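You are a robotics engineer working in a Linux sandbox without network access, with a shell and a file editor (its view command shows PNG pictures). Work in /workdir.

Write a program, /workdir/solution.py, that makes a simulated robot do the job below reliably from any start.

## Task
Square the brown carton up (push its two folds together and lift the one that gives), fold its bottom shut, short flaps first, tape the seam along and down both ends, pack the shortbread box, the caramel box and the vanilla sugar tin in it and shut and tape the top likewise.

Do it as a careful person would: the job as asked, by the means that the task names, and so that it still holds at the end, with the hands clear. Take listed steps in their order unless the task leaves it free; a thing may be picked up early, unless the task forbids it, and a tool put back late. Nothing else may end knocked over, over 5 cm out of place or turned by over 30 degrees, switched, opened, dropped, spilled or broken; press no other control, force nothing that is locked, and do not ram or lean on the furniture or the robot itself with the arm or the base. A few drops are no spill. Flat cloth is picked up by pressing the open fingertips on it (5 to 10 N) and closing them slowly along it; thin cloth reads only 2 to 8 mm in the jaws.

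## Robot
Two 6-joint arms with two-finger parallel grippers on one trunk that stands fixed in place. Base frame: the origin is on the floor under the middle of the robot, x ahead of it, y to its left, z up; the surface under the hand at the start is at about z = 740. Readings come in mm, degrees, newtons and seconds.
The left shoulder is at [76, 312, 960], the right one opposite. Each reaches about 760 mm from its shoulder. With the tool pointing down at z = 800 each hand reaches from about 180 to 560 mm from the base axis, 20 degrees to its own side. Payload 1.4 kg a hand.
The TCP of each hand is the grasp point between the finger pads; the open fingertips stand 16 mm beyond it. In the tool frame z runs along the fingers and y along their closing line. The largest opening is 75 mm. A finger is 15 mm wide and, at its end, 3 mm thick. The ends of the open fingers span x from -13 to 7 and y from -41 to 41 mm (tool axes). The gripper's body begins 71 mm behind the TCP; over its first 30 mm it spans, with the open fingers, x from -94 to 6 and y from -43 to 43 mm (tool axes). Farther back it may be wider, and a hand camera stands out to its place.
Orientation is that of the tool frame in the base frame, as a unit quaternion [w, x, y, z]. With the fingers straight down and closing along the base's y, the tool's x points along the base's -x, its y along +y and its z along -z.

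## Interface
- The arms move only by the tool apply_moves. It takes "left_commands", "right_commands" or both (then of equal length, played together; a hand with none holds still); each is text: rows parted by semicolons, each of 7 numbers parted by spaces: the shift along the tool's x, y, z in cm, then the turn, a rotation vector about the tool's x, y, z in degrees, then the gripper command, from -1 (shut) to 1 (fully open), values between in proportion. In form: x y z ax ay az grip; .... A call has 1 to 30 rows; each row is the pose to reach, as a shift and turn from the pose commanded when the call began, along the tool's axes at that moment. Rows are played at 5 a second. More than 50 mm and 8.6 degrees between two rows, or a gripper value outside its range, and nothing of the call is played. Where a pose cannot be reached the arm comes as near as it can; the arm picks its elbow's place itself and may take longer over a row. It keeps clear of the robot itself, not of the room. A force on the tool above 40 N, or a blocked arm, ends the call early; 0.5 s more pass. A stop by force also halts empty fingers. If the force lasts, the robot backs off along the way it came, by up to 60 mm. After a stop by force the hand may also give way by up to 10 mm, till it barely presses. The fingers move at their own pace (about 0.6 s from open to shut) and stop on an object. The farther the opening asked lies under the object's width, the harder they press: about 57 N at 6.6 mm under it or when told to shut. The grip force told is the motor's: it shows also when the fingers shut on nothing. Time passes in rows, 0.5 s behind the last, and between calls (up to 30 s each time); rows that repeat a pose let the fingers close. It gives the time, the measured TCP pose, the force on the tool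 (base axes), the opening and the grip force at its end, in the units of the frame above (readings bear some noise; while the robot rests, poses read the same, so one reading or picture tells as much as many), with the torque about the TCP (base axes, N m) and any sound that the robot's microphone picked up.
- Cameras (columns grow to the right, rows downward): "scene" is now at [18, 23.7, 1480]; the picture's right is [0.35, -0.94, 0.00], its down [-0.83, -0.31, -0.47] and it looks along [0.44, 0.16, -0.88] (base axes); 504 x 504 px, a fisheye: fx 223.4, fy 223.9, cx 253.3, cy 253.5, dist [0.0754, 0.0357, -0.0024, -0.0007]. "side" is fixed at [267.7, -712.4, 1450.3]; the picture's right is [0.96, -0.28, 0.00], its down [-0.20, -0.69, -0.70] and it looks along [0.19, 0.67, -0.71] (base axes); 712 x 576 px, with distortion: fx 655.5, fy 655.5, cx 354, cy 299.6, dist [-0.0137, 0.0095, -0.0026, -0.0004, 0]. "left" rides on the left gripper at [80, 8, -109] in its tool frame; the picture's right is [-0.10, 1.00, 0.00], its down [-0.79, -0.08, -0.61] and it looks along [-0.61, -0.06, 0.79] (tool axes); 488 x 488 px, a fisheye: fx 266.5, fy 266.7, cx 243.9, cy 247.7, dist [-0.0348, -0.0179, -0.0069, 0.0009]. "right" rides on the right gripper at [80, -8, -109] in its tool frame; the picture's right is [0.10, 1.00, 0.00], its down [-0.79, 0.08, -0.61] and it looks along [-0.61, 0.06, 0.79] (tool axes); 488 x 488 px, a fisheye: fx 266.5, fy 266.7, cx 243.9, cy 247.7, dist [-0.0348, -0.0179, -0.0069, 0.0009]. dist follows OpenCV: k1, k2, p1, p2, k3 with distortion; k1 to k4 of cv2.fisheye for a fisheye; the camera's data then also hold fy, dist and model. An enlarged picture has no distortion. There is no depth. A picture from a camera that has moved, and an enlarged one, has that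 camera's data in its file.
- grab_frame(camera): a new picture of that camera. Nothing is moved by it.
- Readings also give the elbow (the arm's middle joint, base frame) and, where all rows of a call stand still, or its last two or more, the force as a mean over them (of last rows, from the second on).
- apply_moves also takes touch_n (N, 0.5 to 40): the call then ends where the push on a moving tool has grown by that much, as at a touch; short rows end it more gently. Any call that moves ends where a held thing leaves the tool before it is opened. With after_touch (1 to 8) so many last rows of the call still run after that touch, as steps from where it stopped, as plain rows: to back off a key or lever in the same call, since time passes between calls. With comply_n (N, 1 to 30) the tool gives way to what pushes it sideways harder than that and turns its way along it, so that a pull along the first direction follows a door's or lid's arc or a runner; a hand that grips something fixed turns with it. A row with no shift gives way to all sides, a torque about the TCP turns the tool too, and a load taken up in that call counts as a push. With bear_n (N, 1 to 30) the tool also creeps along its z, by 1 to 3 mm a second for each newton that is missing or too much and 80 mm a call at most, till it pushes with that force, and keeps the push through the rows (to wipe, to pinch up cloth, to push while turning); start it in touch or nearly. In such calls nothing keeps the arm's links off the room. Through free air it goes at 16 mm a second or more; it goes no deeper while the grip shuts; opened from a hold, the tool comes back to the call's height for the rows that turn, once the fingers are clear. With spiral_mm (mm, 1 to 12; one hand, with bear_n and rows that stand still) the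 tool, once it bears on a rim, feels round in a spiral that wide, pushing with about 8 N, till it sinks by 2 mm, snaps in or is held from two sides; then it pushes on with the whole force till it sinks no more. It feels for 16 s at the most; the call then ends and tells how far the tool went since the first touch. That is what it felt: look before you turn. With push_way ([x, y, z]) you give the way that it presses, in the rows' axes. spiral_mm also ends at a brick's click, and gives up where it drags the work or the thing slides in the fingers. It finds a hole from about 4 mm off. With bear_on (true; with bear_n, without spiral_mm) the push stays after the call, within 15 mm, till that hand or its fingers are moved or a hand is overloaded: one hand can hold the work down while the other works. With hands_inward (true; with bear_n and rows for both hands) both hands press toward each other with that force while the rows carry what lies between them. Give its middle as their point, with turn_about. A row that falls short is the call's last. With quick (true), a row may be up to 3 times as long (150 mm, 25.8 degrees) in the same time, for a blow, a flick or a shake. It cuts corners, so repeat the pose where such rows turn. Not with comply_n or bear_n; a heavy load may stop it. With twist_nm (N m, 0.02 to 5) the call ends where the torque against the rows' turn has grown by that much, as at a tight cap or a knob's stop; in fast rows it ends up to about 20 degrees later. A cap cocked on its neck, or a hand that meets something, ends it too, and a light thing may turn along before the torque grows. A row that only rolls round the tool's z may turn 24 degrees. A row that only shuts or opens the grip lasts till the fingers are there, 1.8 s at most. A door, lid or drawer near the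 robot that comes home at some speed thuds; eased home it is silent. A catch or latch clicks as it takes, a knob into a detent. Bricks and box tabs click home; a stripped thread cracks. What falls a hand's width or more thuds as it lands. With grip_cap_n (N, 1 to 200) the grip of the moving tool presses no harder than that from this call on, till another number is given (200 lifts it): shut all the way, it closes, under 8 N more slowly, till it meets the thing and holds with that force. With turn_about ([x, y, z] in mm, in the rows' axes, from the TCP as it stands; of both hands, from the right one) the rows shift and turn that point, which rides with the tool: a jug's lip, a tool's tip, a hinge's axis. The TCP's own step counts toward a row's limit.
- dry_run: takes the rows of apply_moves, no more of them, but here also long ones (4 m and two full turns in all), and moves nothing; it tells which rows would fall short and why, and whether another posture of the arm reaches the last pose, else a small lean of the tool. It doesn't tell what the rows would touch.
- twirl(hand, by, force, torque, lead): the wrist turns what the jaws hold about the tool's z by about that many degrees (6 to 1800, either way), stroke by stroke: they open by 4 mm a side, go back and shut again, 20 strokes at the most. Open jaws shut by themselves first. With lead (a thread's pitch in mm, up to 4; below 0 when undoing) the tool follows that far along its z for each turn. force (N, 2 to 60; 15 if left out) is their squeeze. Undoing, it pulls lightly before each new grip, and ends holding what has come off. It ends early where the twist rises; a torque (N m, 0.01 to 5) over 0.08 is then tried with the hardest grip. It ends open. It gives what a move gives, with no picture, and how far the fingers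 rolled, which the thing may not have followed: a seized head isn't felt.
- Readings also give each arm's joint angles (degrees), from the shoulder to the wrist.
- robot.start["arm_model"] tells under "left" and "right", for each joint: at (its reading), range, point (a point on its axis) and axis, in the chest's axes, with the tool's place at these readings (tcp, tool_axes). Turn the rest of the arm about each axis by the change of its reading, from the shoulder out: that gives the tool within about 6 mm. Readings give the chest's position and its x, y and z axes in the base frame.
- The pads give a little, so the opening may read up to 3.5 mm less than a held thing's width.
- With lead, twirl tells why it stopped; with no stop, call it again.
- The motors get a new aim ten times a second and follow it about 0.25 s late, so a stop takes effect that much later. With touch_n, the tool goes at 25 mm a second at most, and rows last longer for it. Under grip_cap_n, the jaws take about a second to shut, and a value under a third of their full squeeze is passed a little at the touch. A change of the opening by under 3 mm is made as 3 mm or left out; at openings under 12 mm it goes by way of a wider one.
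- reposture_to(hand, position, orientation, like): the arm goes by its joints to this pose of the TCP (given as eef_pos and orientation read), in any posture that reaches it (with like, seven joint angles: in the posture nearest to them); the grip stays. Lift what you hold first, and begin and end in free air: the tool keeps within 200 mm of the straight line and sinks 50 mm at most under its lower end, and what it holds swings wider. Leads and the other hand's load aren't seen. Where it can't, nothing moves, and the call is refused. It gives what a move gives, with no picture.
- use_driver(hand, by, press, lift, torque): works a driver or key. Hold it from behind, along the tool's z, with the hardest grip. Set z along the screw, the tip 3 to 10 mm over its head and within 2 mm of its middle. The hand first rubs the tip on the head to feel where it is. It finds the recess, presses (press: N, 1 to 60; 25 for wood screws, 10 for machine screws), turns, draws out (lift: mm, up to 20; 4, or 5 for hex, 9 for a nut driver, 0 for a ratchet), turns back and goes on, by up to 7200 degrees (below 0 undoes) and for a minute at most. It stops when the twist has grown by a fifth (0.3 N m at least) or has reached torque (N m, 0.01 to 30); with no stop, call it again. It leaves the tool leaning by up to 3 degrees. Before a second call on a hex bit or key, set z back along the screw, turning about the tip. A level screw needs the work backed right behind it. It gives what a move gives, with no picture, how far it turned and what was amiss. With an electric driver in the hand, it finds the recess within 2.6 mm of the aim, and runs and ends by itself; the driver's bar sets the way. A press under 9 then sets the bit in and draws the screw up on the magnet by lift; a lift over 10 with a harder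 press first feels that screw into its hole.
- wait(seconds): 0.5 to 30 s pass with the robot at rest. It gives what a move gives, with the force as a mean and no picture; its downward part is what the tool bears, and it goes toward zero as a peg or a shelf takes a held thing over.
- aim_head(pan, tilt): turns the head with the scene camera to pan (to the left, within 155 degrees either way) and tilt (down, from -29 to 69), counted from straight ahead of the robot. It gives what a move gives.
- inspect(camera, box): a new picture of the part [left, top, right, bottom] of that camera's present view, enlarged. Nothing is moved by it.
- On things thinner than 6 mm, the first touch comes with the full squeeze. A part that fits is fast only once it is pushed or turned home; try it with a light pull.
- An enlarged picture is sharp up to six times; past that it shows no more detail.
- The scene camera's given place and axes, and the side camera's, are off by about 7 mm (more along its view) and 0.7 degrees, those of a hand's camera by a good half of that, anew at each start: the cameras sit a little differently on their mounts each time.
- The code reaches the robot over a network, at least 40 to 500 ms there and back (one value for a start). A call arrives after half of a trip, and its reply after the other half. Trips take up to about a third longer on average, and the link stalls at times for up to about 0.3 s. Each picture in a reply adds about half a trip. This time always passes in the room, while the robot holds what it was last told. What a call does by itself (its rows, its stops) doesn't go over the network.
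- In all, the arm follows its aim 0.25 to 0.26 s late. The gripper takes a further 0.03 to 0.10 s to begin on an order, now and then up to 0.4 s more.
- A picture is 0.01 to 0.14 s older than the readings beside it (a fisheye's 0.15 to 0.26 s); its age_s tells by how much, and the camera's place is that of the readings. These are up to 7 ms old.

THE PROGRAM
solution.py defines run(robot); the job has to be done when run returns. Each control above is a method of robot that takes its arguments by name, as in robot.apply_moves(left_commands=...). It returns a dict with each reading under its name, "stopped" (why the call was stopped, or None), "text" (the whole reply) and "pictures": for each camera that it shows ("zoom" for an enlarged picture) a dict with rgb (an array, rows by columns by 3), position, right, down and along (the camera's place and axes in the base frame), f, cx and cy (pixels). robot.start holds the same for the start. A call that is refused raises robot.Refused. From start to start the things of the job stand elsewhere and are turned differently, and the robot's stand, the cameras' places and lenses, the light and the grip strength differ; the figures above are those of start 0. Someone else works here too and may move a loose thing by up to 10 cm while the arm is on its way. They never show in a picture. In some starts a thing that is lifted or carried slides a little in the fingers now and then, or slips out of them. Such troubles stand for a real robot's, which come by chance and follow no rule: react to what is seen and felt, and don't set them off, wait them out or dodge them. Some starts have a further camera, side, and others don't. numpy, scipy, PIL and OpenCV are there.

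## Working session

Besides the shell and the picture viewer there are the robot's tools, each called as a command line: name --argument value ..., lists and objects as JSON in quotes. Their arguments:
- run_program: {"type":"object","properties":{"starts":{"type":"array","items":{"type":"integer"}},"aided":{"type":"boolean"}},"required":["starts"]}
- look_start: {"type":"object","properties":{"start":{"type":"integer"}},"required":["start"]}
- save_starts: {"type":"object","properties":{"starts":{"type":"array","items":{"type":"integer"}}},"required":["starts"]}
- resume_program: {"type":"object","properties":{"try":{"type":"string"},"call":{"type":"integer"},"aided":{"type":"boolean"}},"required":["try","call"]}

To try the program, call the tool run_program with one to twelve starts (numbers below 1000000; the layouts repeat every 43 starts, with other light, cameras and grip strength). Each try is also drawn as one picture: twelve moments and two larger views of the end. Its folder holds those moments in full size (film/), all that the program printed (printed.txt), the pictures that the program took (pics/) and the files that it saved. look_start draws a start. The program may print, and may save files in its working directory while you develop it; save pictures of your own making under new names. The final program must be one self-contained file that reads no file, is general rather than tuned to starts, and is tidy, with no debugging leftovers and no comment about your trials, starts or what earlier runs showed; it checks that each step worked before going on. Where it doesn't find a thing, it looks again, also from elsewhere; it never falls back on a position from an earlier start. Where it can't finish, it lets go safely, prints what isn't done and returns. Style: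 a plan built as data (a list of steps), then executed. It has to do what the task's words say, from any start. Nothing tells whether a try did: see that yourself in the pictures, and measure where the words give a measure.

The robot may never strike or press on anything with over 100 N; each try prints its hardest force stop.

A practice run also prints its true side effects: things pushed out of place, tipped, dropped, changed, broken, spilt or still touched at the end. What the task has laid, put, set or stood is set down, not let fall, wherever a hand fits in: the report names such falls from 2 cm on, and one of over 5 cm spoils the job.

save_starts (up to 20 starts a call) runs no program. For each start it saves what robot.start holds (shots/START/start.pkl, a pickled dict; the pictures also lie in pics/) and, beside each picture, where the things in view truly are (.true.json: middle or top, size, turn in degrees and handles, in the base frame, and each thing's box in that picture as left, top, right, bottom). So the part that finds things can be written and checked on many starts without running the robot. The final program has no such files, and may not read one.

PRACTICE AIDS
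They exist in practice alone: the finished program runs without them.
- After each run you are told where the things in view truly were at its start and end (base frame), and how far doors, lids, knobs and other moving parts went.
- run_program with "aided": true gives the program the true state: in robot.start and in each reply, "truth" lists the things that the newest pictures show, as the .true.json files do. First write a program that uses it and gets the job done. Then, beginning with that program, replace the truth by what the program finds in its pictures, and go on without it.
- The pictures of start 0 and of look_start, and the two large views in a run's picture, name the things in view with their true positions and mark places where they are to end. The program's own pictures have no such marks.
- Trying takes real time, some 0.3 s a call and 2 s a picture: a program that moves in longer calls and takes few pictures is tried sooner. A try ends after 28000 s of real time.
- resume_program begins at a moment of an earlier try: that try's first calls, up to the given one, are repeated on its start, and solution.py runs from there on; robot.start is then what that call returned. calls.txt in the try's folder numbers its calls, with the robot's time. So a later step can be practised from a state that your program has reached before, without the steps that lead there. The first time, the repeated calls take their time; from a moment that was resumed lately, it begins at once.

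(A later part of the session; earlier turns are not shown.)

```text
truly, at the start (base frame, mm): brown carton middle [342.0, -58.0, 742.0], turned -81.0 degrees; shortbread box middle [531.0, 217.0, 769.0], turned 58.0 degrees; brown carton inside top [298.0, -65.0, 818.0], turned -81.0 degrees; caramel box middle [440.0, 270.0, 766.0], turned 62.0 degrees; vanilla sugar tin middle [354.0, 331.0, 768.0], turned 67.0 degrees; brown carton left wall middle [337.0, -24.0, 748.0], turned to 2.0 degrees (shut 90.0, open 0.0); brown carton left bottom flap middle [253.0, -37.0, 748.0], turned to 0.0 degrees (shut 90.0, open 0.0); brown carton front bottom flap middle [255.0, -73.0, 742.0], turned to 0.0 degrees (shut 90.0, open 0.0); brown carton left top flap middle [420.0, -10.0, 748.0], turned to 0.0 degrees (shut 90.0, open 0.0); brown carton back wall middle [366.0, -206.0, 751.0], turned to 178.0 degrees (shut 90.0, open 0.0); brown carton front top flap middle [430.0, -44.0, 742.0], turned to 0.0 degrees (shut 90.0, open 0.0); sweets board middle [440.0, 270.0, 744.0], turned 62.0 degrees; brown carton back bottom flap middle [279.0, -220.0, 751.0], turned to 0.0 degrees (shut 90.0, open 0.0); brown carton back top flap middle [454.0, -192.0, 751.0], turned to 0.0 degrees (shut 90.0, open 0.0); brown carton right wall middle [372.0, -241.0, 744.0], turned to 2.0 degrees (shut 90.0, open 0.0); brown carton right bottom flap middle [288.0, -255.0, 744.0], turned to -0.0 degrees (shut 90.0, open 0.0)
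truly, at the end (base frame, mm): brown carton middle [491.0, -153.0, 792.0], turned -54.0 degrees; shortbread box middle [381.0, -201.0, 767.0], turned 124.0 degrees; brown carton inside top [429.0, -198.0, 748.0], turned -54.0 degrees; caramel box middle [460.0, -184.0, 765.0], turned 127.0 degrees; vanilla sugar tin middle [422.0, -200.0, 805.0], turned -144.0 degrees; red tape gun middle [395.0, -524.0, 778.0], turned 2.0 degrees; tape board middle [408.0, -522.0, 744.0], turned -93.0 degrees; brown carton back wall middle [370.0, -247.0, 792.0], turned to 91.7 degrees (shut 90.0, open 0.0); brown carton back top flap middle [400.0, -224.0, 843.0], turned to 90.2 degrees (shut 90.0, open 0.0); brown carton right top flap middle [473.0, -260.0, 839.0], turned to 90.8 degrees (shut 90.0, open 0.0); brown carton right wall middle [497.0, -290.0, 792.0], turned to 88.3 degrees (shut 90.0, open 0.0)
truly, parts that move: brown carton left wall turns from 90 (shut) to 0 (open) degrees: 2 at the start, 2 to 132.2 on the way, 88.3 at the end; brown carton left bottom flap turns from 90 (shut) to 0 (open) degrees: 0 at the start, 0 to 150.2 on the way, 89.7 at the end; brown carton front bottom flap turns from 90 (shut) to 0 (open) degrees: 0 at the start, -1.7 to 90.3 on the way, 90 at the end; brown carton left top flap turns from 90 (shut) to 0 (open) degrees: 0 at the start, -1.2 to 132.2 on the way, 89.9 at the end; brown carton back wall turns from 90 (shut) to 0 (open) degrees: 178 at the start, 47.8 to 178 on the way, 91.7 at the end; brown carton front top flap turns from 90 (shut) to 0 (open) degrees: 0 at the start, -17.2 to 90.3 on the way, 90.2 at the end; brown carton back bottom flap turns from 90 (shut) to 0 (open) degrees: 0 at the start, -42.1 to 90.3 on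 the way, 90 at the end; brown carton back top flap turns from 90 (shut) to 0 (open) degrees: 0 at the start, -8.4 to 90.3 on the way, 90.2 at the end
19) <> 
  see carton (430 -199 126) sc 0.23 sk90  
   rest (82, 32, 100, -2) 90 tip -28 1 (-50 -25 -0)
 <> 
  plan taping ('8', (35, (50, 0), (0, 60, -62)))
  plan folding ('15', ('right', 0, 30, 22))
  plan folding ('15', ('right', 60, 15, 22))
  plan folding ('15', ('right', 0, 30, 22))
  see carton (431 -199 126) sc 0.38 sk90  
folded  R(400 -256 842) F(-4 -1 16) <> 
  see carton (430 -199 126) sc 0.35 sk90  
   rest (82, 54, 100, -2) 90 tip -28 -2 (-37 -15 -0)
 <> 
== 22 fold the top's far long flap [0] call 550 t 1497 cpu 117
  plan taping ('8', (35, (50, 0), (0, 60, -62)))
  plan folding ('15', ('right', 60, 15, 22))
  plan folding ('15', ('right', 60, 15, 22))
  see carton (431 -199 126) sc 0.35 sk90  
folded  R(431 -152 843) F(0 2 13) <> 
  see carton (428 -201 126) sc 0.48 sk90  
   rest (82, 54, 100, 54) 90 tip 38 -1 (6 1 -0)
 <> 
== 23 tape the top along and down both ends [0] call 560 t 1547 cpu 118
  plan taping ('8', (35, (50, 0), (0, 60, -62)))
  plan taping ('8', (35, (50, 0), (0, 60, -62)))
  see tape gun (328 -526 11) sc 0.83  
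  see tape gun (332 -527 9) sc 0.69  
  plan taping ('8', (35, (50, 0), (0, 60, -62)))
  see carton (432 -203 126) sc 0.38 sk90  
hold    L(380 -132 844) F(-1 1 16) o25.0
 <> 
   at (88 -0 0)
    grip 0.78 moved (8 2)
   ! 580 heard: rip, snap, rip, rip
   roll (-123, -5, 105, 5, 0) rsrr roller(-119 -1 -7) slant 106 F(-6 0 -4)
    grip 0.77 moved (0 0)
   roll (-98, 19, 80, 0, 1) r roller(-97 4 14) slant 81 F(-2 -1 -3)
   roll (-55, 16, 80, 1, 7) rr roller(-44 5 12) slant 82 F(-2 0 4)
    grip 0.74 moved (0 0)
   roll (95, 16, 38, 1, 7) rrrrrrrr roller(102 -4 11) slant 40 F(-1 1 2)
    grip 0.73 moved (0 0)
   roll (123, 6, 38, 0, 2)  roller(134 -1 -7) slant 40 F(-1 -0 -4)
   ! 598 heard: rip, rip, snap, rip
   roll (123, -58, 38, -7, 1) rrsr roller(115 5 -54) slant 36 F(6 -0 -3)
   ! 599 heard: snap
   roll (123, -58, 57, -5, 0) s roller(118 0 -52) slant 55 F(6 -0 -3)
   roll (160, 40, 55, 0, 0)  roller(158 1 38) slant 55 F(0 0 -5)
    grip 0.73 moved (1 1)
  see carton (427 -200 127) sc 0.46 sk90  
   tape (0.42 0.40 0.41 0.38 0.37 0.35 0.27 0.25 0.16)
   tape (0.42 0.40 0.41 0.38 0.37 0.35 0.27 0.25 0.16)
   tape (0.69 0.68 0.69)
== 24 put the tape gun back [0] call 612 t 1702 cpu 123
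  see tape gun (330 -525 15) sc 0.75  
  see tape gun (341 -526 15) sc 0.65  
    grip 0.13 moved (17 13)
  see tape gun (391 -521 2) sc 0.75  
== 25 take the hands clear [0] call 629 t 1733 cpu 124
The carton is packed and taped.

start 36: the program ran to its end; ended at 2287 s after 792 calls; force stops 0; side effects: none; picture: runs/120_start36/film.png
truly, at the start (base frame, mm): shortbread box middle [493.0, 151.0, 769.0], turned 7.0 degrees; brown carton inside top [457.0, -46.0, 818.0], turned -100.0 degrees; caramel box middle [477.0, 255.0, 766.0], turned 12.0 degrees; vanilla sugar tin middle [471.0, 361.0, 768.0], turned 16.0 degrees; brown carton front bottom flap middle [413.0, -38.0, 742.0], turned to 0.0 degrees (shut 90.0, open 0.0); brown carton back bottom flap middle [387.0, -185.0, 751.0], turned to 0.0 degrees (shut 90.0, open 0.0); brown carton left bottom flap middle [423.0, -4.0, 748.0], turned to 0.0 degrees (shut 90.0, open 0.0); brown carton right bottom flap middle [384.0, -221.0, 744.0], turned to -0.0 degrees (shut 90.0, open 0.0); brown carton back wall middle [474.0, -201.0, 751.0], turned to 178.0 degrees (shut 90.0, open 0.0); brown carton left wall middle [507.0, -19.0, 748.0], turned to 2.0 degrees (shut 90.0, open 0.0); brown carton right wall middle [468.0, -236.0, 744.0], turned to 2.0 degrees (shut 90.0, open 0.0); sweets board middle [477.0, 255.0, 744.0], turned 12.0 degrees; brown carton front top flap middle [588.0, -69.0, 742.0], turned to 0.0 degrees (shut 90.0, open 0.0); brown carton left top flap middle [590.0, -34.0, 748.0], turned to 0.0 degrees (shut 90.0, open 0.0); brown carton back top flap middle [561.0, -217.0, 751.0], turned to 0.0 degrees (shut 90.0, open 0.0); brown carton right top flap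 middle [551.0, -251.0, 744.0], turned to -0.0 degrees (shut 90.0, open 0.0)
truly, at the end (base frame, mm): brown carton middle [401.0, -214.0, 866.0], turned -52.0 degrees; shortbread box middle [493.0, 151.0, 769.0], turned 7.0 degrees; brown carton inside top [462.0, -168.0, 911.0], turned -52.0 degrees; caramel box middle [477.0, 255.0, 766.0], turned 12.0 degrees; vanilla sugar tin middle [471.0, 361.0, 768.0], turned 16.0 degrees; red tape gun middle [528.0, -523.0, 778.0], turned 13.0 degrees; tape board middle [541.0, -515.0, 744.0], turned -81.0 degrees; brown carton front bottom flap middle [431.0, -191.0, 917.0], turned to 90.0 degrees (shut 90.0, open 0.0)
truly, parts that move: brown carton front bottom flap turns from 90 (shut) to 0 (open) degrees: 0 at the start, 0 to 90.4 on the way, 90 at the end; brown carton back bottom flap turns from 90 (shut) to 0 (open) degrees: 0 at the start, -17.3 to 90.4 on the way, 90.3 at the end; brown carton left bottom flap turns from 90 (shut) to 0 (open) degrees: 0 at the start, 0 to 150.3 on the way, 91.1 at the end; brown carton right bottom flap turns from 90 (shut) to 0 (open) degrees: -0 at the start, -0 to 151.7 on the way, 91.1 at the end; brown carton back wall turns from 90 (shut) to 0 (open) degrees: 178 at the start, 45 to 178 on the way, 88.1 at the end; brown carton left wall turns from 90 (shut) to 0 (open) degrees: 2 at the start, 2 to 135 on the way, 91.9 at the end; brown carton right wall turns from 90 (shut) to 0 (open) degrees: 2 at the start, 2 to 135 on the way, 91.9 at the end; brown carton front top flap turns from 90 (shut) to 0 (open) degrees: 0 at the start, -6.6 to 5.4 on the way, 1.5 at the end
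62 -465 35) sc 0.76  
  plan parking ('15', ([431.6 -484.9 778.0 | x 0.82 0.57 0.00],))
  see tape gun (462 -465 35) sc 0.76 (retry 0.43)  
    grip 0.08 moved (15 13)
  see tape gun (428 -479 33) sc 0.77  
  see tape gun (427 -479 33) sc 0.77 (retry 0.36)  
  plan taping ('6', (15, (50, 0), (0, 72, -55)))
  see carton (465 -156 127) sc 0.28 sk90  
  plan taping ('2', (15, (50, 0), (0, 72, -55)))
  see carton (464 -158 129) sc 0.30 sk90  
hold    L(408 -79 915) F(-2 3 17) o24.7
 <> 
   at (96 -6 -1)
    grip 0.64 moved (6 8)
   roll (-123, -5, 105, 5, 0) rr roller(-126 1 -12) slant 105 F(-5 1 -6)
    grip 0.64 moved (0 1)
   roll (-98, 19, 80, 0, 1)  roller(-99 0 18) slant 81 F(-2 -1 -2)
   roll (-55, 16, 80, 1, 7) rrr roller(-49 2 15) slant 81 F(-2 -1 4)
    grip 0.65 moved (0 1)
   roll (95, 16, 38, 1, 7) rrrrrrrr roller(98 -4 17) slant 39 F(-0 -0 3)
    grip 0.72 moved (0 1)
   ! 745 the left forearm leant on something, up to 5 N
   roll (123, 6, 38, 0, 2)  roller(101 12 18) slant 38 F(-4 2 -1)
   ! 746 the left forearm leant on something, up to 5 N
   roll (123, -58, 38, -7, 1)  roller(35 62 14) slant 18 F(1 -1 6)
   ! 747 heard: snap
   roll (123, -58, 38, -9, 1) s roller(23 76 15) slant 16 F(2 -0 3)
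   roll (123, -58, 57, -5, 0)  roller(17 35 14) slant 39 F(-0 2 6)
   roll (123, -58, 68, -5, 0) r roller(32 -12 17) slant 54 F(0 1 6)
   roll (160, 40, 55, 0, 0) r roller(153 2 41) slant 54 F(-0 1 -6)
   ! 754 heard: snap
    grip 0.58 moved (3 12)
  see carton (460 -164 128) sc 0.26 sk90  
   tape (0.14 0.09 0.09 0.11 0.13 0.17 0.22 0.32 0.42)
   tape (0.06 0.01 0.03)
TROUBLE Trouble('the tape does not run along the seam and down both ends') @ ['tape']
== 26 let go [0] call 763 t 2232 cpu 127
  see carton (459 -166 127) sc 0.24 sk90  
== 24 put the tape gun back [0] call 770 t 2244 cpu 128
  see tape gun (430 -463 38) sc 0.75  
  see tape gun (430 -463 38) sc 0.75 (retry 0.43)  
    grip 0.08 moved (12 11)
  see tape gun (524 -513 13) sc 0.78  
== 25 take the hands clear [0] call 791 t 2286 cpu 130
Not done: tape the bottom along and down both ends; roll it on to its side; stand it on its bottom; pack the shortbread box; pack the caramel box; pack the vanilla sugar tin; fold the top's left short flap; fold the top's right short flap; pinch the top's left short flap level; pinch the top's right short flap level; fold the top's near long flap; fold the top's far long flap; tape the top along and down both ends; put the tape gun back; take the hands clear

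start 37: the program ran to its end; ended at 1742 s after 555 calls; force stops 0; side effects: none; picture: runs/120_start37/film.png
truly, at the start (base frame, mm): shortbread box middle [406.0, 252.0, 769.0], turned -84.0 degrees; brown carton inside top [453.0, -5.0, 818.0], turned -90.0 degrees; caramel box middle [510.0, 266.0, 766.0], turned -80.0 degrees; vanilla sugar tin middle [616.0, 270.0, 768.0], turned -76.0 degrees; brown carton front bottom flap middle [409.0, -5.0, 742.0], turned to 0.0 degrees (shut 90.0, open 0.0); brown carton left bottom flap middle [413.0, 30.0, 748.0], turned to 0.0 degrees (shut 90.0, open 0.0); brown carton back bottom flap middle [409.0, -155.0, 751.0], turned to 0.0 degrees (shut 90.0, open 0.0); sweets board middle [510.0, 266.0, 744.0], turned -80.0 degrees; brown carton right bottom flap middle [413.0, -190.0, 744.0], turned to -0.0 degrees (shut 90.0, open 0.0); brown carton left wall middle [498.0, 30.0, 748.0], turned to 2.0 degrees (shut 90.0, open 0.0); brown carton back wall middle [498.0, -155.0, 751.0], turned to 178.0 degrees (shut 90.0, open 0.0); brown carton right wall middle [498.0, -190.0, 744.0], turned to 2.0 degrees (shut 90.0, open 0.0); brown carton left top flap middle [583.0, 30.0, 748.0], turned to 0.0 degrees (shut 90.0, open 0.0); brown carton front top flap middle [587.0, -5.0, 742.0], turned to 0.0 degrees (shut 90.0, open 0.0); brown carton back top flap middle [587.0, -155.0, 751.0], turned to 0.0 degrees (shut 90.0, open 0.0); brown carton right top flap middle [583.0, -190.0, 744.0], turned to -0.0 degrees (shut 90.0, open 0.0)
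truly, at the end (base frame, mm): brown carton inside top [458.0, -160.0, 748.0], turned -52.0 degrees; caramel box middle [485.0, -140.0, 765.0], turned 127.0 degrees; vanilla sugar tin middle [448.0, -159.0, 805.0], turned -142.0 degrees; red tape gun middle [511.0, -435.0, 778.0], turned 4.0 degrees; tape board middle [523.0, -435.0, 744.0], turned -90.0 degrees
truly, parts that move: brown carton front bottom flap turns from 90 (shut) to 0 (open) degrees: 0 at the start, -0.5 to 90.4 on the way, 90 at the end; brown carton left bottom flap turns from 90 (shut) to 0 (open) degrees: 0 at the start, 0 to 152.1 on the way, 89.7 at the end; brown carton back bottom flap turns from 90 (shut) to 0 (open) degrees: 0 at the start, -17.5 to 90.4 on the way, 90 at the end; brown carton right bottom flap turns from 90 (shut) to 0 (open) degrees: -0 at the start, -0 to 151.6 on the way, 89.7 at the end; brown carton left wall turns from 90 (shut) to 0 (open) degrees: 2 at the start, 2 to 135 on the way, 91.3 at the end; brown carton back wall turns from 90 (shut) to 0 (open) degrees: 178 at the start, 45 to 178 on the way, 88.7 at the end; brown carton right wall turns from 90 (shut) to 0 (open) degrees: 2 at the start, 2 to 135 on the way, 91.3 at the end; brown carton left top flap turns from 90 (shut) to 0 (open) degrees: 0 at the start, 0 to 151.5 on the way, 91.8 at the end
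t', 15, 30, 22))
  see carton (451 -157 126) sc 0.28 sk90  
folded  R(448 -210 842) F(-3 -1 16) <> 
  see carton (452 -160 126) sc 0.25 sk90  
   rest (91, 50, 82, -2) 90 tip -38 -2 (-16 -7 -0)
 <> 
== 22 fold the top's far long flap [0] call 470 t 1460 cpu 74
  plan taping ('6', (5, (50, 0), (0, 60, -55)))
  plan folding ('15', ('right', 60, 15, 22))
  plan sealing_place [465.0 -150.0 844.0 | x -0.64 0.77 0.00]
  plan pinching ('12', 64.0, ['left'])
  see carton (454 -159 126) sc 0.25 sk90  
  see carton (454 -157 128) sc 0.29 sk90  
  plan taping ('12', (15, (50, 0), (0, 60, -55)))
  plan folding ('15', ('right', 60, 15, 22))
  plan folding ('15', ('right', 60, 15, 22))
  see carton (454 -158 128) sc 0.26 sk90  
folded  R(457 -108 842) F(0 1 12) <> 
  see carton (452 -154 128) sc 0.31 sk90  
   rest (91, 50, 82, 54) 90 tip 33 -2 (9 3 -0)
 <> 
== 23 tape the top along and down both ends [0] call 489 t 1541 cpu 80
  plan taping ('11', (15, (50, 0), (0, 60, -55)))
  plan taping ('11', (15, (50, 0), (0, 60, -55)))
  see tape gun (479 -466 34) sc 0.71  
  see tape gun (482 -470 34) sc 0.67  
  plan taping ('11', (15, (50, 0), (0, 60, -55)))
  see carton (454 -157 128) sc 0.33 sk90  
hold    L(396 -89 844) F(-2 2 15) o24.8
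 <> 
   at (89 4 -0)
    grip 0.70 moved (1 4)
   ! 508 heard: rip, snap, rip, rip
   roll (-123, -5, 105, 5, 0) rsrr roller(-125 5 -13) slant 106 F(-6 1 -5)
    grip 0.69 moved (0 0)
   roll (-98, 19, 80, 0, 1)  roller(-95 3 16) slant 81 F(-1 -1 -3)
   roll (-55, 16, 80, 1, 7) rr roller(-48 3 12) slant 82 F(-1 1 3)
    grip 0.70 moved (0 0)
   roll (95, 16, 38, 1, 7) rrrrrrr roller(99 -1 12) slant 39 F(-1 1 2)
    grip 0.72 moved (0 0)
   roll (123, 6, 38, 0, 2)  roller(125 3 -3) slant 39 F(1 -0 -4)
   ! 524 heard: rip, rip, snap, rip
   roll (123, -58, 38, -7, 1) rrsr roller(114 10 -56) slant 36 F(7 -0 -4)
   ! 525 heard: snap
   roll (123, -58, 57, -5, 0) s roller(117 -0 -54) slant 55 F(6 -2 -6)
   roll (160, 40, 55, 0, 0)  roller(158 1 38) slant 55 F(-0 0 -5)
    grip 0.65 moved (9 5)
  see carton (454 -156 128) sc 0.35 sk90  
   tape (0.32 0.30 0.28 0.30 0.28 0.21 0.19 0.14 0.16)
   tape (0.32 0.30 0.28 0.30 0.28 0.21 0.19 0.14 0.16)
   tape (0.71 0.74 0.74)
== 24 put the tape gun back [0] call 538 t 1703 cpu 84
  see tape gun (475 -468 34) sc 0.75  
  see tape gun (484 -470 34) sc 0.63  
    grip 0.24 moved (9 8)
  see tape gun (506 -430 4) sc 0.74  
== 25 take the hands clear [0] call 555 t 1741 cpu 86
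The carton is packed and taped.

start 38: the program ran to its end; ended at 607 s after 254 calls; force stops 0; side effects: none; picture: runs/120_start38/film.png
truly, at the start (base frame, mm): brown carton middle [386.0, -52.0, 742.0], turned -88.0 degrees; shortbread box middle [446.0, 362.0, 769.0], turned -171.0 degrees; brown carton inside top [342.0, -54.0, 818.0], turned -88.0 degrees; caramel box middle [465.0, 259.0, 766.0], turned -167.0 degrees; vanilla sugar tin middle [475.0, 153.0, 768.0], turned -162.0 degrees; brown carton left bottom flap middle [300.0, -20.0, 748.0], turned to 0.0 degrees (shut 90.0, open 0.0); brown carton front bottom flap middle [297.0, -56.0, 742.0], turned to 0.0 degrees (shut 90.0, open 0.0); brown carton left wall middle [385.0, -17.0, 748.0], turned to 2.0 degrees (shut 90.0, open 0.0); brown carton back bottom flap middle [303.0, -205.0, 751.0], turned to 0.0 degrees (shut 90.0, open 0.0); brown carton back wall middle [391.0, -202.0, 751.0], turned to 178.0 degrees (shut 90.0, open 0.0); brown carton right bottom flap middle [308.0, -240.0, 744.0], turned to -0.0 degrees (shut 90.0, open 0.0); brown carton left top flap middle [470.0, -15.0, 748.0], turned to 0.0 degrees (shut 90.0, open 0.0); brown carton front top flap middle [475.0, -49.0, 742.0], turned to 0.0 degrees (shut 90.0, open 0.0); brown carton right wall middle [393.0, -238.0, 744.0], turned to 2.0 degrees (shut 90.0, open 0.0); brown carton back top flap middle [480.0, -199.0, 751.0], turned to 0.0 degrees (shut 90.0, open 0.0); brown carton right top flap middle [477.0, -235.0, 744.0], turned to -0.0 degrees (shut 90.0, open 0.0)
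truly, at the end (base frame, mm): brown carton middle [384.0, -52.0, 742.0], turned -89.0 degrees; shortbread box middle [446.0, 362.0, 769.0], turned -171.0 degrees; brown carton inside top [339.0, -53.0, 818.0], turned -89.0 degrees; caramel box middle [465.0, 259.0, 766.0], turned -167.0 degrees; vanilla sugar tin middle [475.0, 153.0, 768.0], turned -162.0 degrees; red tape gun middle [509.0, -492.0, 778.0], turned 1.0 degrees; brown carton right bottom flap middle [303.0, -226.0, 786.0], turned to 0.0 degrees (shut 90.0, open 0.0); tape board middle [520.0, -495.0, 744.0], turned -94.0 degrees; brown carton back bottom flap middle [298.0, -176.0, 833.0], turned to 0.0 degrees (shut 90.0, open 0.0); brown carton right wall middle [388.0, -224.0, 786.0], turned to 35.7 degrees (shut 90.0, open 0.0)
truly, parts that move: brown carton left bottom flap turns from 90 (shut) to 0 (open) degrees: 0 at the start, 0 to 0 on the way, 0 at the end; brown carton front bottom flap turns from 90 (shut) to 0 (open) degrees: 0 at the start, 0 to 0.4 on the way, 0.4 at the end; brown carton left wall turns from 90 (shut) to 0 (open) degrees: 2 at the start, 2 to 66.2 on the way, 35.7 at the end; brown carton back bottom flap turns from 90 (shut) to 0 (open) degrees: 0 at the start, 0 to 0 on the way, 0 at the end; brown carton back wall turns from 90 (shut) to 0 (open) degrees: 178 at the start, 113.8 to 178 on the way, 144.3 at the end; brown carton right bottom flap turns from 90 (shut) to 0 (open) degrees: -0 at the start, -0 to -0 on the way, 0 at the end; brown carton left top flap turns from 90 (shut) to 0 (open) degrees: 0 at the start, 0 to 0 on the way, 0 at the end; brown carton front top flap turns from 90 (shut) to 0 (open) degrees: 0 at the start, 0 to 0.1 on the way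, 0.1 at the end
 ['square', 'approach']
== 3 square the carton up [4] call 181 t 415 cpu 29
  see carton (385 -48 2) sc 0.48 sk36 lying 
  plan overturning ('15', (100, 0, 15))
  see carton (385 -55 2) sc 0.46 sk36 lying 
  plan overturning ('15', (100, 0, 15))
  see carton (385 -48 2) sc 0.44 sk36 lying 
  plan overturning ('15', (100, 0, 15))
  see carton (385 -55 2) sc 0.47 sk36 lying 
  plan overturning ('15', (100, 0, 15))
  see carton (385 -48 2) sc 0.44 sk36 lying 
TROUBLE Trouble('the carton does not stay in its place') @ ['square', 'approach']
== 3 square the carton up [5] call 202 t 469 cpu 32
  see carton (385 -48 1) sc 0.48 sk36 lying 
  plan overturning ('15', (100, 0, 15))
  see carton (385 -55 2) sc 0.47 sk36 lying 
  plan overturning ('15', (100, 0, 15))
  see carton (385 -48 2) sc 0.44 sk36 lying 
  plan overturning ('15', (100, 0, 15))
  see carton (385 -55 2) sc 0.46 sk36 lying 
  plan overturning ('15', (100, 0, 15))
  see carton (385 -48 2) sc 0.44 sk36 lying 
TROUBLE Trouble('the carton does not stay in its place') @ ['square', 'approach']
== 3 square the carton up [6] call 223 t 526 cpu 34
  see carton (385 -48 2) sc 0.48 sk36 lying 
  plan overturning ('15', (100, 0, 15))
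  see carton (385 -55 2) sc 0.47 sk36 lying 
  plan overturning ('15', (100, 0, 15))
  see carton (385 -48 2) sc 0.45 sk36 lying 
  plan overturning ('15', (100, 0, 15))
  see carton (385 -55 2) sc 0.46 sk36 lying 
  plan overturning ('15', (100, 0, 15))
  see carton (385 -48 2) sc 0.44 sk36 lying 
TROUBLE Trouble('the carton does not stay in its place') @ ['square', 'approach']
== 26 let go [0] call 245 t 588 cpu 37
  see carton (385 -48 2) sc 0.48 sk36 lying 
== 24 put the tape gun back [0] call 254 t 606 cpu 37
== 25 take the hands clear [0] call 254 t 606 cpu 37
Not done: square the carton up; stand it bottom up; fold the bottom's left short flap; fold the bottom's right short flap; pinch the bottom's left short flap level; pinch the bottom's right short flap level; fold the bottom's near long flap; fold the bottom's far long flap; tape the bottom along and down both ends; roll it on to its side; stand it on its bottom; pack the shortbread box; pack the caramel box; pack the vanilla sugar tin; fold the top's left short flap; fold the top's right short flap; pinch the top's left short flap level; pinch the top's right short flap level; fold the top's near long flap; fold the top's far long flap; tape the top along and down both ends; put the tape gun back; take the hands clear

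start 39: the program ran to its end; ended at 1603 s after 610 calls; force stops 0; side effects: none; picture: runs/120_start39/film.png
truly, at the start (base frame, mm): brown carton middle [485.0, -100.0, 742.0], turned -85.0 degrees; shortbread box middle [527.0, 293.0, 769.0], turned -142.0 degrees; brown carton inside top [441.0, -104.0, 818.0], turned -85.0 degrees; caramel box middle [594.0, 212.0, 766.0], turned -138.0 degrees; vanilla sugar tin middle [653.0, 124.0, 768.0], turned -134.0 degrees; brown carton back bottom flap middle [411.0, -258.0, 751.0], turned to 0.0 degrees (shut 90.0, open 0.0); brown carton front bottom flap middle [397.0, -108.0, 742.0], turned to 0.0 degrees (shut 90.0, open 0.0); brown carton left bottom flap middle [397.0, -73.0, 748.0], turned to 0.0 degrees (shut 90.0, open 0.0); brown carton right bottom flap middle [418.0, -292.0, 744.0], turned to -0.0 degrees (shut 90.0, open 0.0); brown carton back wall middle [499.0, -249.0, 751.0], turned to 178.0 degrees (shut 90.0, open 0.0); brown carton left wall middle [482.0, -65.0, 748.0], turned to 2.0 degrees (shut 90.0, open 0.0); brown carton right wall middle [502.0, -284.0, 744.0], turned to 2.0 degrees (shut 90.0, open 0.0); sweets board middle [594.0, 212.0, 744.0], turned -138.0 degrees; brown carton back top flap middle [588.0, -241.0, 751.0], turned to 0.0 degrees (shut 90.0, open 0.0); brown carton front top flap middle [573.0, -92.0, 742.0], turned to 0.0 degrees (shut 90.0, open 0.0); brown carton left top flap middle [566.0, -57.0, 748.0], turned to 0.0 degrees (shut 90.0, open 0.0)
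truly, at the end (base frame, mm): shortbread box middle [429.0, -206.0, 767.0], turned 132.0 degrees; brown carton inside top [450.0, -165.0, 748.0], turned -53.0 degrees; caramel box middle [470.0, -137.0, 765.0], turned 129.0 degrees; vanilla sugar tin middle [443.0, -170.0, 805.0], turned 38.0 degrees; brown carton back wall middle [386.0, -208.0, 792.0], turned to 88.7 degrees (shut 90.0, open 0.0)
truly, parts that move: brown carton back bottom flap turns from 90 (shut) to 0 (open) degrees: 0 at the start, -18.5 to 90.4 on the way, 90 at the end; brown carton front bottom flap turns from 90 (shut) to 0 (open) degrees: 0 at the start, -0.4 to 90.4 on the way, 90 at the end; brown carton left bottom flap turns from 90 (shut) to 0 (open) degrees: 0 at the start, 0 to 152.1 on the way, 89.7 at the end; brown carton right bottom flap turns from 90 (shut) to 0 (open) degrees: -0 at the start, -0 to 151.7 on the way, 89.7 at the end; brown carton back wall turns from 90 (shut) to 0 (open) degrees: 178 at the start, 46.6 to 178 on the way, 88.7 at the end; brown carton left wall turns from 90 (shut) to 0 (open) degrees: 2 at the start, 2 to 133.4 on the way, 91.3 at the end; brown carton right wall turns from 90 (shut) to 0 (open) degrees: 2 at the start, 2 to 133.4 on the way, 91.3 at the end; brown carton back top flap turns from 90 (shut) to 0 (open) degrees: 0 at the start, -2.2 to 90.3 on the way, 90.2 at the end
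7 sk90  
   rest (88, 50, 82, -2) 90 tip -37 -3 (-17 -7 -0)
 <> 
== 22 fold the top's far long flap [0] call 491 t 1300 cpu 76
  plan taping ('10', (15, (50, 0), (0, 60, -55)))
  plan folding ('15', ('right', 60, 15, 22))
  plan folding ('15', ('right', 60, 15, 22))
  see carton (449 -162 127) sc 0.31 sk90  
folded  R(450 -113 842) F(-0 -0 14) <> 
  see carton (447 -161 127) sc 0.33 sk90  
   rest (88, 50, 82, 54) 90 tip 37 -2 (7 2 -0)
 <> 
== 23 tape the top along and down both ends [0] call 501 t 1352 cpu 78
  plan taping ('9', (5, (50, 0), (0, 60, -55)))
  plan taping ('9', (5, (50, 0), (0, 60, -55)))
  see tape gun (533 -570 27) sc 0.71  
  plan parking ('9', ([503.5 -589.6 778.0 | x 0.89 0.45 0.00],))
  see tape gun (549 -572 27) sc 0.72  
  see tape gun (549 -572 27) sc 0.66  
    grip 0.49 moved (15 15)
  see tape gun (488 -588 27) sc 0.78  
  see tape gun (496 -593 27) sc 0.69  
  plan taping ('9', (5, (50, 0), (0, 60, -55)))
  see carton (448 -161 127) sc 0.38 sk90  
hold    L(400 -95 844) F(-2 1 14) o24.5
 <> 
   at (81 -1 0)
    grip 0.77 moved (6 0)
   ! 538 heard: rip, snap, rip, rip
   roll (-123, -5, 105, 5, 0) rsrr roller(-123 3 -10) slant 106 F(-4 1 -5)
    grip 0.78 moved (1 1)
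   roll (-98, 19, 80, 0, 1) r roller(-96 3 15) slant 81 F(-1 -1 -4)
   roll (-55, 16, 80, 1, 7) rr roller(-47 3 11) slant 81 F(-1 -1 3)
    grip 0.78 moved (0 0)
   roll (95, 16, 38, 1, 7) rrrrrrrr roller(95 2 12) slant 39 F(-1 0 2)
    grip 0.76 moved (0 0)
   roll (123, 6, 38, 0, 2)  roller(122 5 -4) slant 38 F(0 -0 -4)
   ! 554 heard: rip, rip, snap, rip
   roll (123, -58, 38, -7, 1) rrsr roller(113 11 -60) slant 36 F(6 -0 -3)
   ! 555 heard: rip, snap
   roll (123, -58, 57, -5, 0) rs roller(114 2 -53) slant 55 F(5 -0 -1)
   roll (160, 40, 55, 0, 0)  roller(157 -2 39) slant 54 F(-2 2 -6)
    grip 0.77 moved (3 1)
  see carton (447 -162 127) sc 0.44 sk90  
   tape (0.29 0.26 0.21 0.16 0.17 0.15 0.23 0.32 0.43)
   tape (0.29 0.26 0.21 0.16 0.17 0.15 0.23 0.32 0.43)
   tape (0.69 0.67 0.69)
== 24 put the tape gun back [0] call 568 t 1526 cpu 84
  see tape gun (490 -591 27) sc 0.78  
  see tape gun (518 -585 25) sc 0.57  
  see tape gun (515 -588 27) sc 0.53  
    grip 0.82 moved (19 12)
  see tape gun (572 -587 10) sc 0.81 (retry 0.25)  
  see tape gun (598 -586 12) sc 0.54  
  see tape gun (600 -586 11) sc 0.59  
    grip 0.82 moved (12 12)
  see tape gun (581 -589 12) sc 0.81  
== 25 take the hands clear [0] call 610 t 1602 cpu 89
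The carton is packed and taped.

start 40: the program ran to its end; ended at 912 s after 386 calls; force stops 0; side effects: parcel gun is still touched; picture: runs/120_start40/film.png
truly, at the start (base frame, mm): brown carton middle [505.0, -59.0, 742.0], turned -92.0 degrees; shortbread box middle [596.0, 159.0, 769.0], turned 32.0 degrees; brown carton inside top [460.0, -58.0, 818.0], turned -92.0 degrees; caramel box middle [539.0, 247.0, 766.0], turned 36.0 degrees; vanilla sugar tin middle [489.0, 340.0, 768.0], turned 40.0 degrees; brown carton front bottom flap middle [416.0, -56.0, 742.0], turned to 0.0 degrees (shut 90.0, open 0.0); brown carton left bottom flap middle [421.0, -21.0, 748.0], turned to 0.0 degrees (shut 90.0, open 0.0); brown carton back bottom flap middle [411.0, -206.0, 751.0], turned to 0.0 degrees (shut 90.0, open 0.0); brown carton left wall middle [506.0, -24.0, 748.0], turned to 2.0 degrees (shut 90.0, open 0.0); brown carton back wall middle [500.0, -209.0, 751.0], turned to 178.0 degrees (shut 90.0, open 0.0); brown carton left top flap middle [591.0, -27.0, 748.0], turned to 0.0 degrees (shut 90.0, open 0.0); brown carton front top flap middle [594.0, -62.0, 742.0], turned to 0.0 degrees (shut 90.0, open 0.0); sweets board middle [539.0, 247.0, 744.0], turned 36.0 degrees; brown carton back top flap middle [589.0, -212.0, 751.0], turned to 0.0 degrees (shut 90.0, open 0.0)
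truly, at the end (base frame, mm): brown carton middle [383.0, -213.0, 866.0], turned -52.0 degrees; shortbread box middle [596.0, 159.0, 769.0], turned 32.0 degrees; brown carton inside top [444.0, -166.0, 911.0], turned -52.0 degrees; caramel box middle [539.0, 247.0, 766.0], turned 36.0 degrees; vanilla sugar tin middle [489.0, 340.0, 768.0], turned 40.0 degrees; tape board middle [683.0, -503.0, 744.0], turned -80.0 degrees; red tape gun middle [675.0, -518.0, 778.0], turned 5.0 degrees; brown carton right bottom flap middle [487.0, -223.0, 912.0], turned to 91.8 degrees (shut 90.0, open 0.0); brown carton front top flap middle [384.0, -213.0, 778.0], turned to 1.9 degrees (shut 90.0, open 0.0); brown carton front bottom flap middle [408.0, -195.0, 940.0], turned to 53.3 degrees (shut 90.0, open 0.0); brown carton back top flap middle [502.0, -116.0, 778.0], turned to 0.3 degrees (shut 90.0, open 0.0)
truly, parts that move: brown carton front bottom flap turns from 90 (shut) to 0 (open) degrees: 0 at the start, 0 to 90.4 on the way, 53.3 at the end; brown carton left bottom flap turns from 90 (shut) to 0 (open) degrees: 0 at the start, 0 to 150.4 on the way, 90.8 at the end; brown carton back bottom flap turns from 90 (shut) to 0 (open) degrees: 0 at the start, -17.5 to 90.3 on the way, 53.3 at the end; brown carton left wall turns from 90 (shut) to 0 (open) degrees: 2 at the start, 2 to 135 on the way, 91.8 at the end; brown carton back wall turns from 90 (shut) to 0 (open) degrees: 178 at the start, 45 to 178 on the way, 88.2 at the end; brown carton left top flap turns from 90 (shut) to 0 (open) degrees: 0 at the start, 0 to 0 on the way, -0 at the end; brown carton front top flap turns from 90 (shut) to 0 (open) degrees: 0 at the start, -6.6 to 5.3 on the way,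 1.9 at the end; brown carton back top flap turns from 90 (shut) to 0 (open) degrees: 0 at the start, -1.6 to 8.5 on the way, 0.3 at the end
t the tape gun back [4] call 346 t 874 cpu 54
TROUBLE Refused('row 1 steps farther than a row can; nothing moved') @ ['recover', 'back_off', 'grip', 'play', '_counted', 'call', 'call', '_answer']
== 24 put the tape gun back [5] call 348 t 878 cpu 54
TROUBLE Refused('row 1 steps farther than a row can; nothing moved') @ ['recover', 'back_off', 'grip', 'play', '_counted', 'call', 'call', '_answer']
== 24 put the tape gun back [6] call 350 t 882 cpu 54
TROUBLE Refused('row 1 steps farther than a row can; nothing moved') @ ['recover', 'back_off', 'grip', 'play', '_counted', 'call', 'call', '_answer']
== 25 take the hands clear [0] call 352 t 886 cpu 54
TROUBLE Refused('row 1 steps farther than a row can; nothing moved') @ ['finish', 'aside', 'travel', 'go', 'move', 'play', '_counted', 'call', 'call', '_answer']
== 25 take the hands clear [1] call 353 t 888 cpu 54
TROUBLE Refused('row 1 steps farther than a row can; nothing moved') @ ['recover', 'back_off', 'grip', 'play', '_counted', 'call', 'call', '_answer']
== 25 take the hands clear [2] call 355 t 892 cpu 54
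TROUBLE Refused('row 1 steps farther than a row can; nothing moved') @ ['recover', 'back_off', 'grip', 'play', '_counted', 'call', 'call', '_answer']
== 25 take the hands clear [3] call 357 t 896 cpu 54
TROUBLE Refused('row 1 steps farther than a row can; nothing moved') @ ['recover', 'back_off', 'grip', 'play', '_counted', 'call', 'call', '_answer']
== 25 take the hands clear [4] call 359 t 900 cpu 54
TROUBLE Refused('row 1 steps farther than a row can; nothing moved') @ ['recover', 'back_off', 'grip', 'play', '_counted', 'call', 'call', '_answer']
== 25 take the hands clear [5] call 361 t 904 cpu 54
TROUBLE Refused('row 1 steps farther than a row can; nothing moved') @ ['recover', 'back_off', 'grip', 'play', '_counted', 'call', 'call', '_answer']
== 25 take the hands clear [6] call 363 t 908 cpu 54
TROUBLE Refused('row 1 steps farther than a row can; nothing moved') @ ['recover', 'back_off', 'grip', 'play', '_counted', 'call', 'call', '_answer']
Not done: tape the bottom along and down both ends; roll it on to its side; stand it on its bottom; pack the shortbread box; pack the caramel box; pack the vanilla sugar tin; fold the top's left short flap; fold the top's right short flap; pinch the top's left short flap level; pinch the top's right short flap level; fold the top's near long flap; fold the top's far long flap; tape the top along and down both ends; put the tape gun back; take the hands clear

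start 41: the program ran to its end; ended at 1429 s after 545 calls; force stops 1, the hardest at 42 N; side effects: none; picture: runs/120_start41/film.png
truly, at the start (base frame, mm): brown carton middle [502.0, -54.0, 742.0], turned -107.0 degrees; shortbread box middle [532.0, 359.0, 769.0], turned 162.0 degrees; brown carton inside top [460.0, -41.0, 818.0], turned -107.0 degrees; caramel box middle [502.0, 258.0, 766.0], turned 166.0 degrees; vanilla sugar tin middle [462.0, 160.0, 768.0], turned 170.0 degrees; brown carton back bottom flap middle [373.0, -171.0, 751.0], turned to 0.0 degrees (shut 90.0, open 0.0); brown carton front bottom flap middle [417.0, -28.0, 742.0], turned to 0.0 degrees (shut 90.0, open 0.0); brown carton right bottom flap middle [366.0, -206.0, 744.0], turned to -0.0 degrees (shut 90.0, open 0.0); brown carton left bottom flap middle [432.0, 4.0, 748.0], turned to 0.0 degrees (shut 90.0, open 0.0); brown carton back wall middle [458.0, -197.0, 751.0], turned to 178.0 degrees (shut 90.0, open 0.0); brown carton left wall middle [513.0, -21.0, 748.0], turned to 2.0 degrees (shut 90.0, open 0.0); brown carton back top flap middle [543.0, -224.0, 751.0], turned to 0.0 degrees (shut 90.0, open 0.0); brown carton front top flap middle [587.0, -81.0, 742.0], turned to 0.0 degrees (shut 90.0, open 0.0); brown carton left top flap middle [594.0, -46.0, 748.0], turned to 0.0 degrees (shut 90.0, open 0.0); sweets board middle [502.0, 258.0, 744.0], turned 166.0 degrees
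truly, at the end (base frame, mm): brown carton middle [526.0, -97.0, 792.0], turned -50.0 degrees; shortbread box middle [440.0, -174.0, 767.0], turned 138.0 degrees; brown carton inside top [468.0, -147.0, 748.0], turned -50.0 degrees; caramel box middle [486.0, -118.0, 765.0], turned -47.0 degrees; vanilla sugar tin middle [454.0, -154.0, 806.0], turned -141.0 degrees; red tape gun middle [497.0, -494.0, 778.0], turned 5.0 degrees; tape board middle [510.0, -492.0, 744.0], turned -90.0 degrees
truly, parts that move: brown carton back bottom flap turns from 90 (shut) to 0 (open) degrees: 0 at the start, -16.5 to 90.4 on the way, 90 at the end; brown carton front bottom flap turns from 90 (shut) to 0 (open) degrees: 0 at the start, -0.4 to 90.4 on the way, 90 at the end; brown carton right bottom flap turns from 90 (shut) to 0 (open) degrees: -0 at the start, -0 to 150.7 on the way, 89.7 at the end; brown carton left bottom flap turns from 90 (shut) to 0 (open) degrees: 0 at the start, 0 to 152.3 on the way, 89.7 at the end; brown carton back wall turns from 90 (shut) to 0 (open) degrees: 178 at the start, 45.8 to 178 on the way, 90.2 at the end; brown carton left wall turns from 90 (shut) to 0 (open) degrees: 2 at the start, 2 to 134.2 on the way, 89.8 at the end; brown carton back top flap turns from 90 (shut) to 0 (open) degrees: 0 at the start, -2 to 90.3 on the way, 90.1 at the end; brown carton front top flap turns from 90 (shut) to 0 (open) degrees: 0 at the start, -28.4 to 90.3 on the way, 90.3 at the end
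ear long flap [1] call 449 t 1144 cpu 70
   anchor right True (46 4)
  see carton (451 -156 129) sc 0.23 sk90  
  plan taping ('10', (5, (50, 0), (0, 60, -55)))
  plan folding ('10', ('right', 0, 30, 22))
  plan folding ('15', ('right', 60, 15, 22))
  plan folding ('10', ('right', 0, 30, 22))
  see carton (450 -157 128) sc 0.27 sk90  
folded  R(446 -206 843) F(-0 -0 14) <> 
  see carton (466 -144 131) sc 0.32 sk90  
   rest (85, 52, 88, -4) 90 tip -34 -1 (-14 -9 -0)
 <> 
== 22 fold the top's far long flap [0] call 469 t 1209 cpu 73
  plan taping ('13', (15, (50, 0), (0, 60, -55)))
  plan folding ('15', ('right', 60, 15, 22))
  plan folding ('15', ('right', 60, 15, 22))
  see carton (466 -145 130) sc 0.30 sk90  
folded  R(463 -94 843) F(1 1 13) <> 
  see carton (466 -146 130) sc 0.41 sk90  
   rest (85, 52, 88, 56) 90 tip 41 -1 (6 5 -0)
 <> 
== 23 tape the top along and down both ends [0] call 479 t 1258 cpu 74
  plan taping ('13', (15, (50, 0), (0, 60, -55)))
  plan taping ('13', (15, (50, 0), (0, 60, -55)))
  see tape gun (495 -484 34) sc 0.79  
  see tape gun (498 -488 34) sc 0.74  
  plan taping ('13', (15, (50, 0), (0, 60, -55)))
  see carton (466 -145 131) sc 0.35 sk90  
hold    L(406 -82 844) F(-0 0 14) o24.6
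 <> 
   at (87 5 -0)
    grip 0.89 moved (3 2)
   ! 498 heard: rip, snap, rip, rip
   roll (-123, -5, 105, 5, 0) rsrr roller(-127 3 -11) slant 105 F(-7 -1 -6)
    grip 0.89 moved (0 0)
   roll (-98, 19, 80, 0, 1) r roller(-96 3 15) slant 81 F(-1 -0 -3)
   roll (-55, 16, 80, 1, 7) rr roller(-46 5 12) slant 82 F(-1 -0 4)
    grip 0.86 moved (0 0)
   roll (95, 16, 38, 1, 7) rrrrrrrr roller(97 2 12) slant 39 F(-1 2 2)
    grip 0.85 moved (0 0)
   roll (123, 6, 38, 0, 2)  roller(125 7 -6) slant 39 F(-0 1 -4)
   ! 514 heard: rip, rip, snap, rip
   roll (123, -58, 38, -7, 1) rrsr roller(112 9 -55) slant 36 F(7 -0 -3)
   ! 515 heard: snap
   roll (123, -58, 57, -5, 0) s roller(116 2 -54) slant 55 F(6 -0 -2)
   roll (160, 40, 55, 0, 0)  roller(158 0 38) slant 55 F(-0 -0 -5)
    grip 0.80 moved (0 0)
  see carton (465 -144 131) sc 0.34 sk90  
   tape (0.12 0.12 0.21 0.29 0.42 0.49 0.50 0.52 0.63)
   tape (0.12 0.12 0.21 0.29 0.42 0.49 0.50 0.52 0.63)
   tape (0.61 0.59 0.56)
== 24 put the tape gun back [0] call 528 t 1399 cpu 79
  see tape gun (490 -487 34) sc 0.82  
  see tape gun (498 -488 35) sc 0.73  
    grip 0.21 moved (17 10)
  see tape gun (493 -490 5) sc 0.83  
== 25 take the hands clear [0] call 545 t 1429 cpu 80
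The carton is packed and taped.

start 42: the program ran to its end; ended at 1536 s after 558 calls; force stops 0; side effects: none; picture: runs/120_start42/film.png
truly, at the start (base frame, mm): brown carton middle [471.0, -50.0, 742.0], turned -84.0 degrees; shortbread box middle [480.0, 161.0, 769.0], turned 3.0 degrees; brown carton inside top [427.0, -55.0, 818.0], turned -84.0 degrees; caramel box middle [472.0, 266.0, 766.0], turned 7.0 degrees; vanilla sugar tin middle [473.0, 372.0, 768.0], turned 12.0 degrees; brown carton left bottom flap middle [383.0, -24.0, 748.0], turned to 0.0 degrees (shut 90.0, open 0.0); brown carton front bottom flap middle [383.0, -60.0, 742.0], turned to 0.0 degrees (shut 90.0, open 0.0); sweets board middle [472.0, 266.0, 744.0], turned 7.0 degrees; brown carton back bottom flap middle [399.0, -209.0, 751.0], turned to 0.0 degrees (shut 90.0, open 0.0); brown carton left wall middle [467.0, -15.0, 748.0], turned to 2.0 degrees (shut 90.0, open 0.0); brown carton right bottom flap middle [407.0, -243.0, 744.0], turned to -0.0 degrees (shut 90.0, open 0.0); brown carton back wall middle [487.0, -199.0, 751.0], turned to 178.0 degrees (shut 90.0, open 0.0); brown carton left top flap middle [552.0, -6.0, 748.0], turned to 0.0 degrees (shut 90.0, open 0.0); brown carton right wall middle [491.0, -234.0, 744.0], turned to 2.0 degrees (shut 90.0, open 0.0); brown carton front top flap middle [559.0, -40.0, 742.0], turned to 0.0 degrees (shut 90.0, open 0.0); brown carton back top flap middle [576.0, -189.0, 751.0], turned to 0.0 degrees (shut 90.0, open 0.0)
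truly, at the end (base frame, mm): brown carton middle [509.0, -119.0, 792.0], turned -53.0 degrees; shortbread box middle [421.0, -199.0, 767.0], turned -52.0 degrees; brown carton inside top [448.0, -165.0, 748.0], turned -53.0 degrees; caramel box middle [476.0, -145.0, 765.0], turned 127.0 degrees; vanilla sugar tin middle [438.0, -166.0, 806.0], turned -142.0 degrees; red tape gun middle [488.0, -522.0, 778.0], turned 3.0 degrees; tape board middle [501.0, -520.0, 744.0], turned -92.0 degrees; brown carton back wall middle [385.0, -209.0, 792.0], turned to 88.6 degrees (shut 90.0, open 0.0)
truly, parts that move: brown carton left bottom flap turns from 90 (shut) to 0 (open) degrees: 0 at the start, 0 to 152.8 on the way, 89.7 at the end; brown carton front bottom flap turns from 90 (shut) to 0 (open) degrees: 0 at the start, 0 to 90.4 on the way, 90 at the end; brown carton back bottom flap turns from 90 (shut) to 0 (open) degrees: 0 at the start, -18.3 to 90.4 on the way, 90 at the end; brown carton left wall turns from 90 (shut) to 0 (open) degrees: 2 at the start, 2 to 132.9 on the way, 91.4 at the end; brown carton right bottom flap turns from 90 (shut) to 0 (open) degrees: -0 at the start, -0 to 151.3 on the way, 89.7 at the end; brown carton back wall turns from 90 (shut) to 0 (open) degrees: 178 at the start, 47.1 to 178 on the way, 88.6 at the end; brown carton left top flap turns from 90 (shut) to 0 (open) degrees: 0 at the start, 0 to 151.3 on the way, 91.4 at the end; brown carton right wall turns from 90 (shut) to 0 (open) degrees: 2 at the start, 2 to 132.9 on the way, 91.4 at the end
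842) F(-3 1 16) <> 
  see carton (448 -159 127) sc 0.25 sk90  
   rest (91, 48, 82, 0) 90 tip -39 -2 (-18 -9 -0)
 <> 
  plan taping ('10', (5, (50, 0), (0, 60, -55)))
  plan folding ('13', ('right', 15, 30, 22))
  plan folding ('15', ('right', 60, 15, 22))
  plan folding ('13', ('right', 15, 30, 22))
  see carton (448 -158 127) sc 0.32 sk90  
folded  R(436 -209 842) F(-3 1 18) <> 
  see carton (448 -159 128) sc 0.25 sk90  
   rest (91, 50, 82, 0) 90 tip -32 -2 (-24 -5 -0)
 <> 
== 22 fold the top's far long flap [0] call 482 t 1318 cpu 77
  plan taping ('10', (5, (50, 0), (0, 60, -55)))
  plan folding ('15', ('right', 60, 15, 22))
  plan folding ('15', ('right', 60, 15, 22))
  see carton (448 -159 127) sc 0.28 sk90  
folded  R(448 -112 843) F(-0 0 13) <> 
  see carton (445 -161 128) sc 0.30 sk90  
   rest (91, 50, 82, 54) 90 tip 37 -1 (6 0 -0)
 <> 
== 23 tape the top along and down both ends [0] call 492 t 1367 cpu 79
  plan taping ('10', (5, (50, 0), (0, 60, -55)))
  plan taping ('10', (5, (50, 0), (0, 60, -55)))
  see tape gun (483 -503 33) sc 0.71  
  see tape gun (489 -510 32) sc 0.76  
  plan taping ('10', (5, (50, 0), (0, 60, -55)))
  see carton (446 -161 128) sc 0.37 sk90  
hold    L(392 -96 843) F(-0 1 13) o24.8
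 <> 
   at (84 3 -1)
    grip 0.83 moved (1 3)
   ! 511 heard: rip, snap, rip, rip
   roll (-123, -5, 105, 5, 0) rsrr roller(-125 3 -11) slant 106 F(-6 0 -4)
    grip 0.82 moved (0 0)
   roll (-98, 19, 80, 0, 1) r roller(-95 4 14) slant 81 F(-1 -0 -4)
   roll (-55, 16, 80, 1, 7) rr roller(-49 3 12) slant 82 F(-1 -1 4)
    grip 0.80 moved (1 1)
   roll (95, 16, 38, 1, 7) rrrrrrr roller(97 2 12) slant 39 F(-1 1 2)
    grip 0.81 moved (0 0)
   roll (123, 6, 38, 0, 2)  roller(124 5 -5) slant 39 F(-1 0 -4)
   ! 527 heard: rip, rip, snap, rip
   roll (123, -58, 38, -7, 1) rrsr roller(114 6 -56) slant 36 F(6 0 -3)
   ! 528 heard: snap
   roll (123, -58, 57, -5, 0) s roller(118 -1 -54) slant 56 F(7 -1 -3)
   roll (160, 40, 55, 0, 0)  roller(159 -1 38) slant 55 F(0 -1 -5)
    grip 0.78 moved (5 0)
  see carton (445 -161 128) sc 0.34 sk90  
   tape (0.18 0.19 0.14 0.15 0.11 0.16 0.22 0.24 0.35)
   tape (0.18 0.19 0.14 0.15 0.11 0.16 0.22 0.24 0.35)
   tape (0.60 0.63 0.59)
== 24 put the tape gun back [0] call 541 t 1507 cpu 84
  see tape gun (479 -506 32) sc 0.76  
  see tape gun (486 -510 32) sc 0.76  
    grip 0.23 moved (8 8)
  see tape gun (483 -514 3) sc 0.76  
== 25 take the hands clear [0] call 558 t 1536 cpu 85
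The carton is packed and taped.
```

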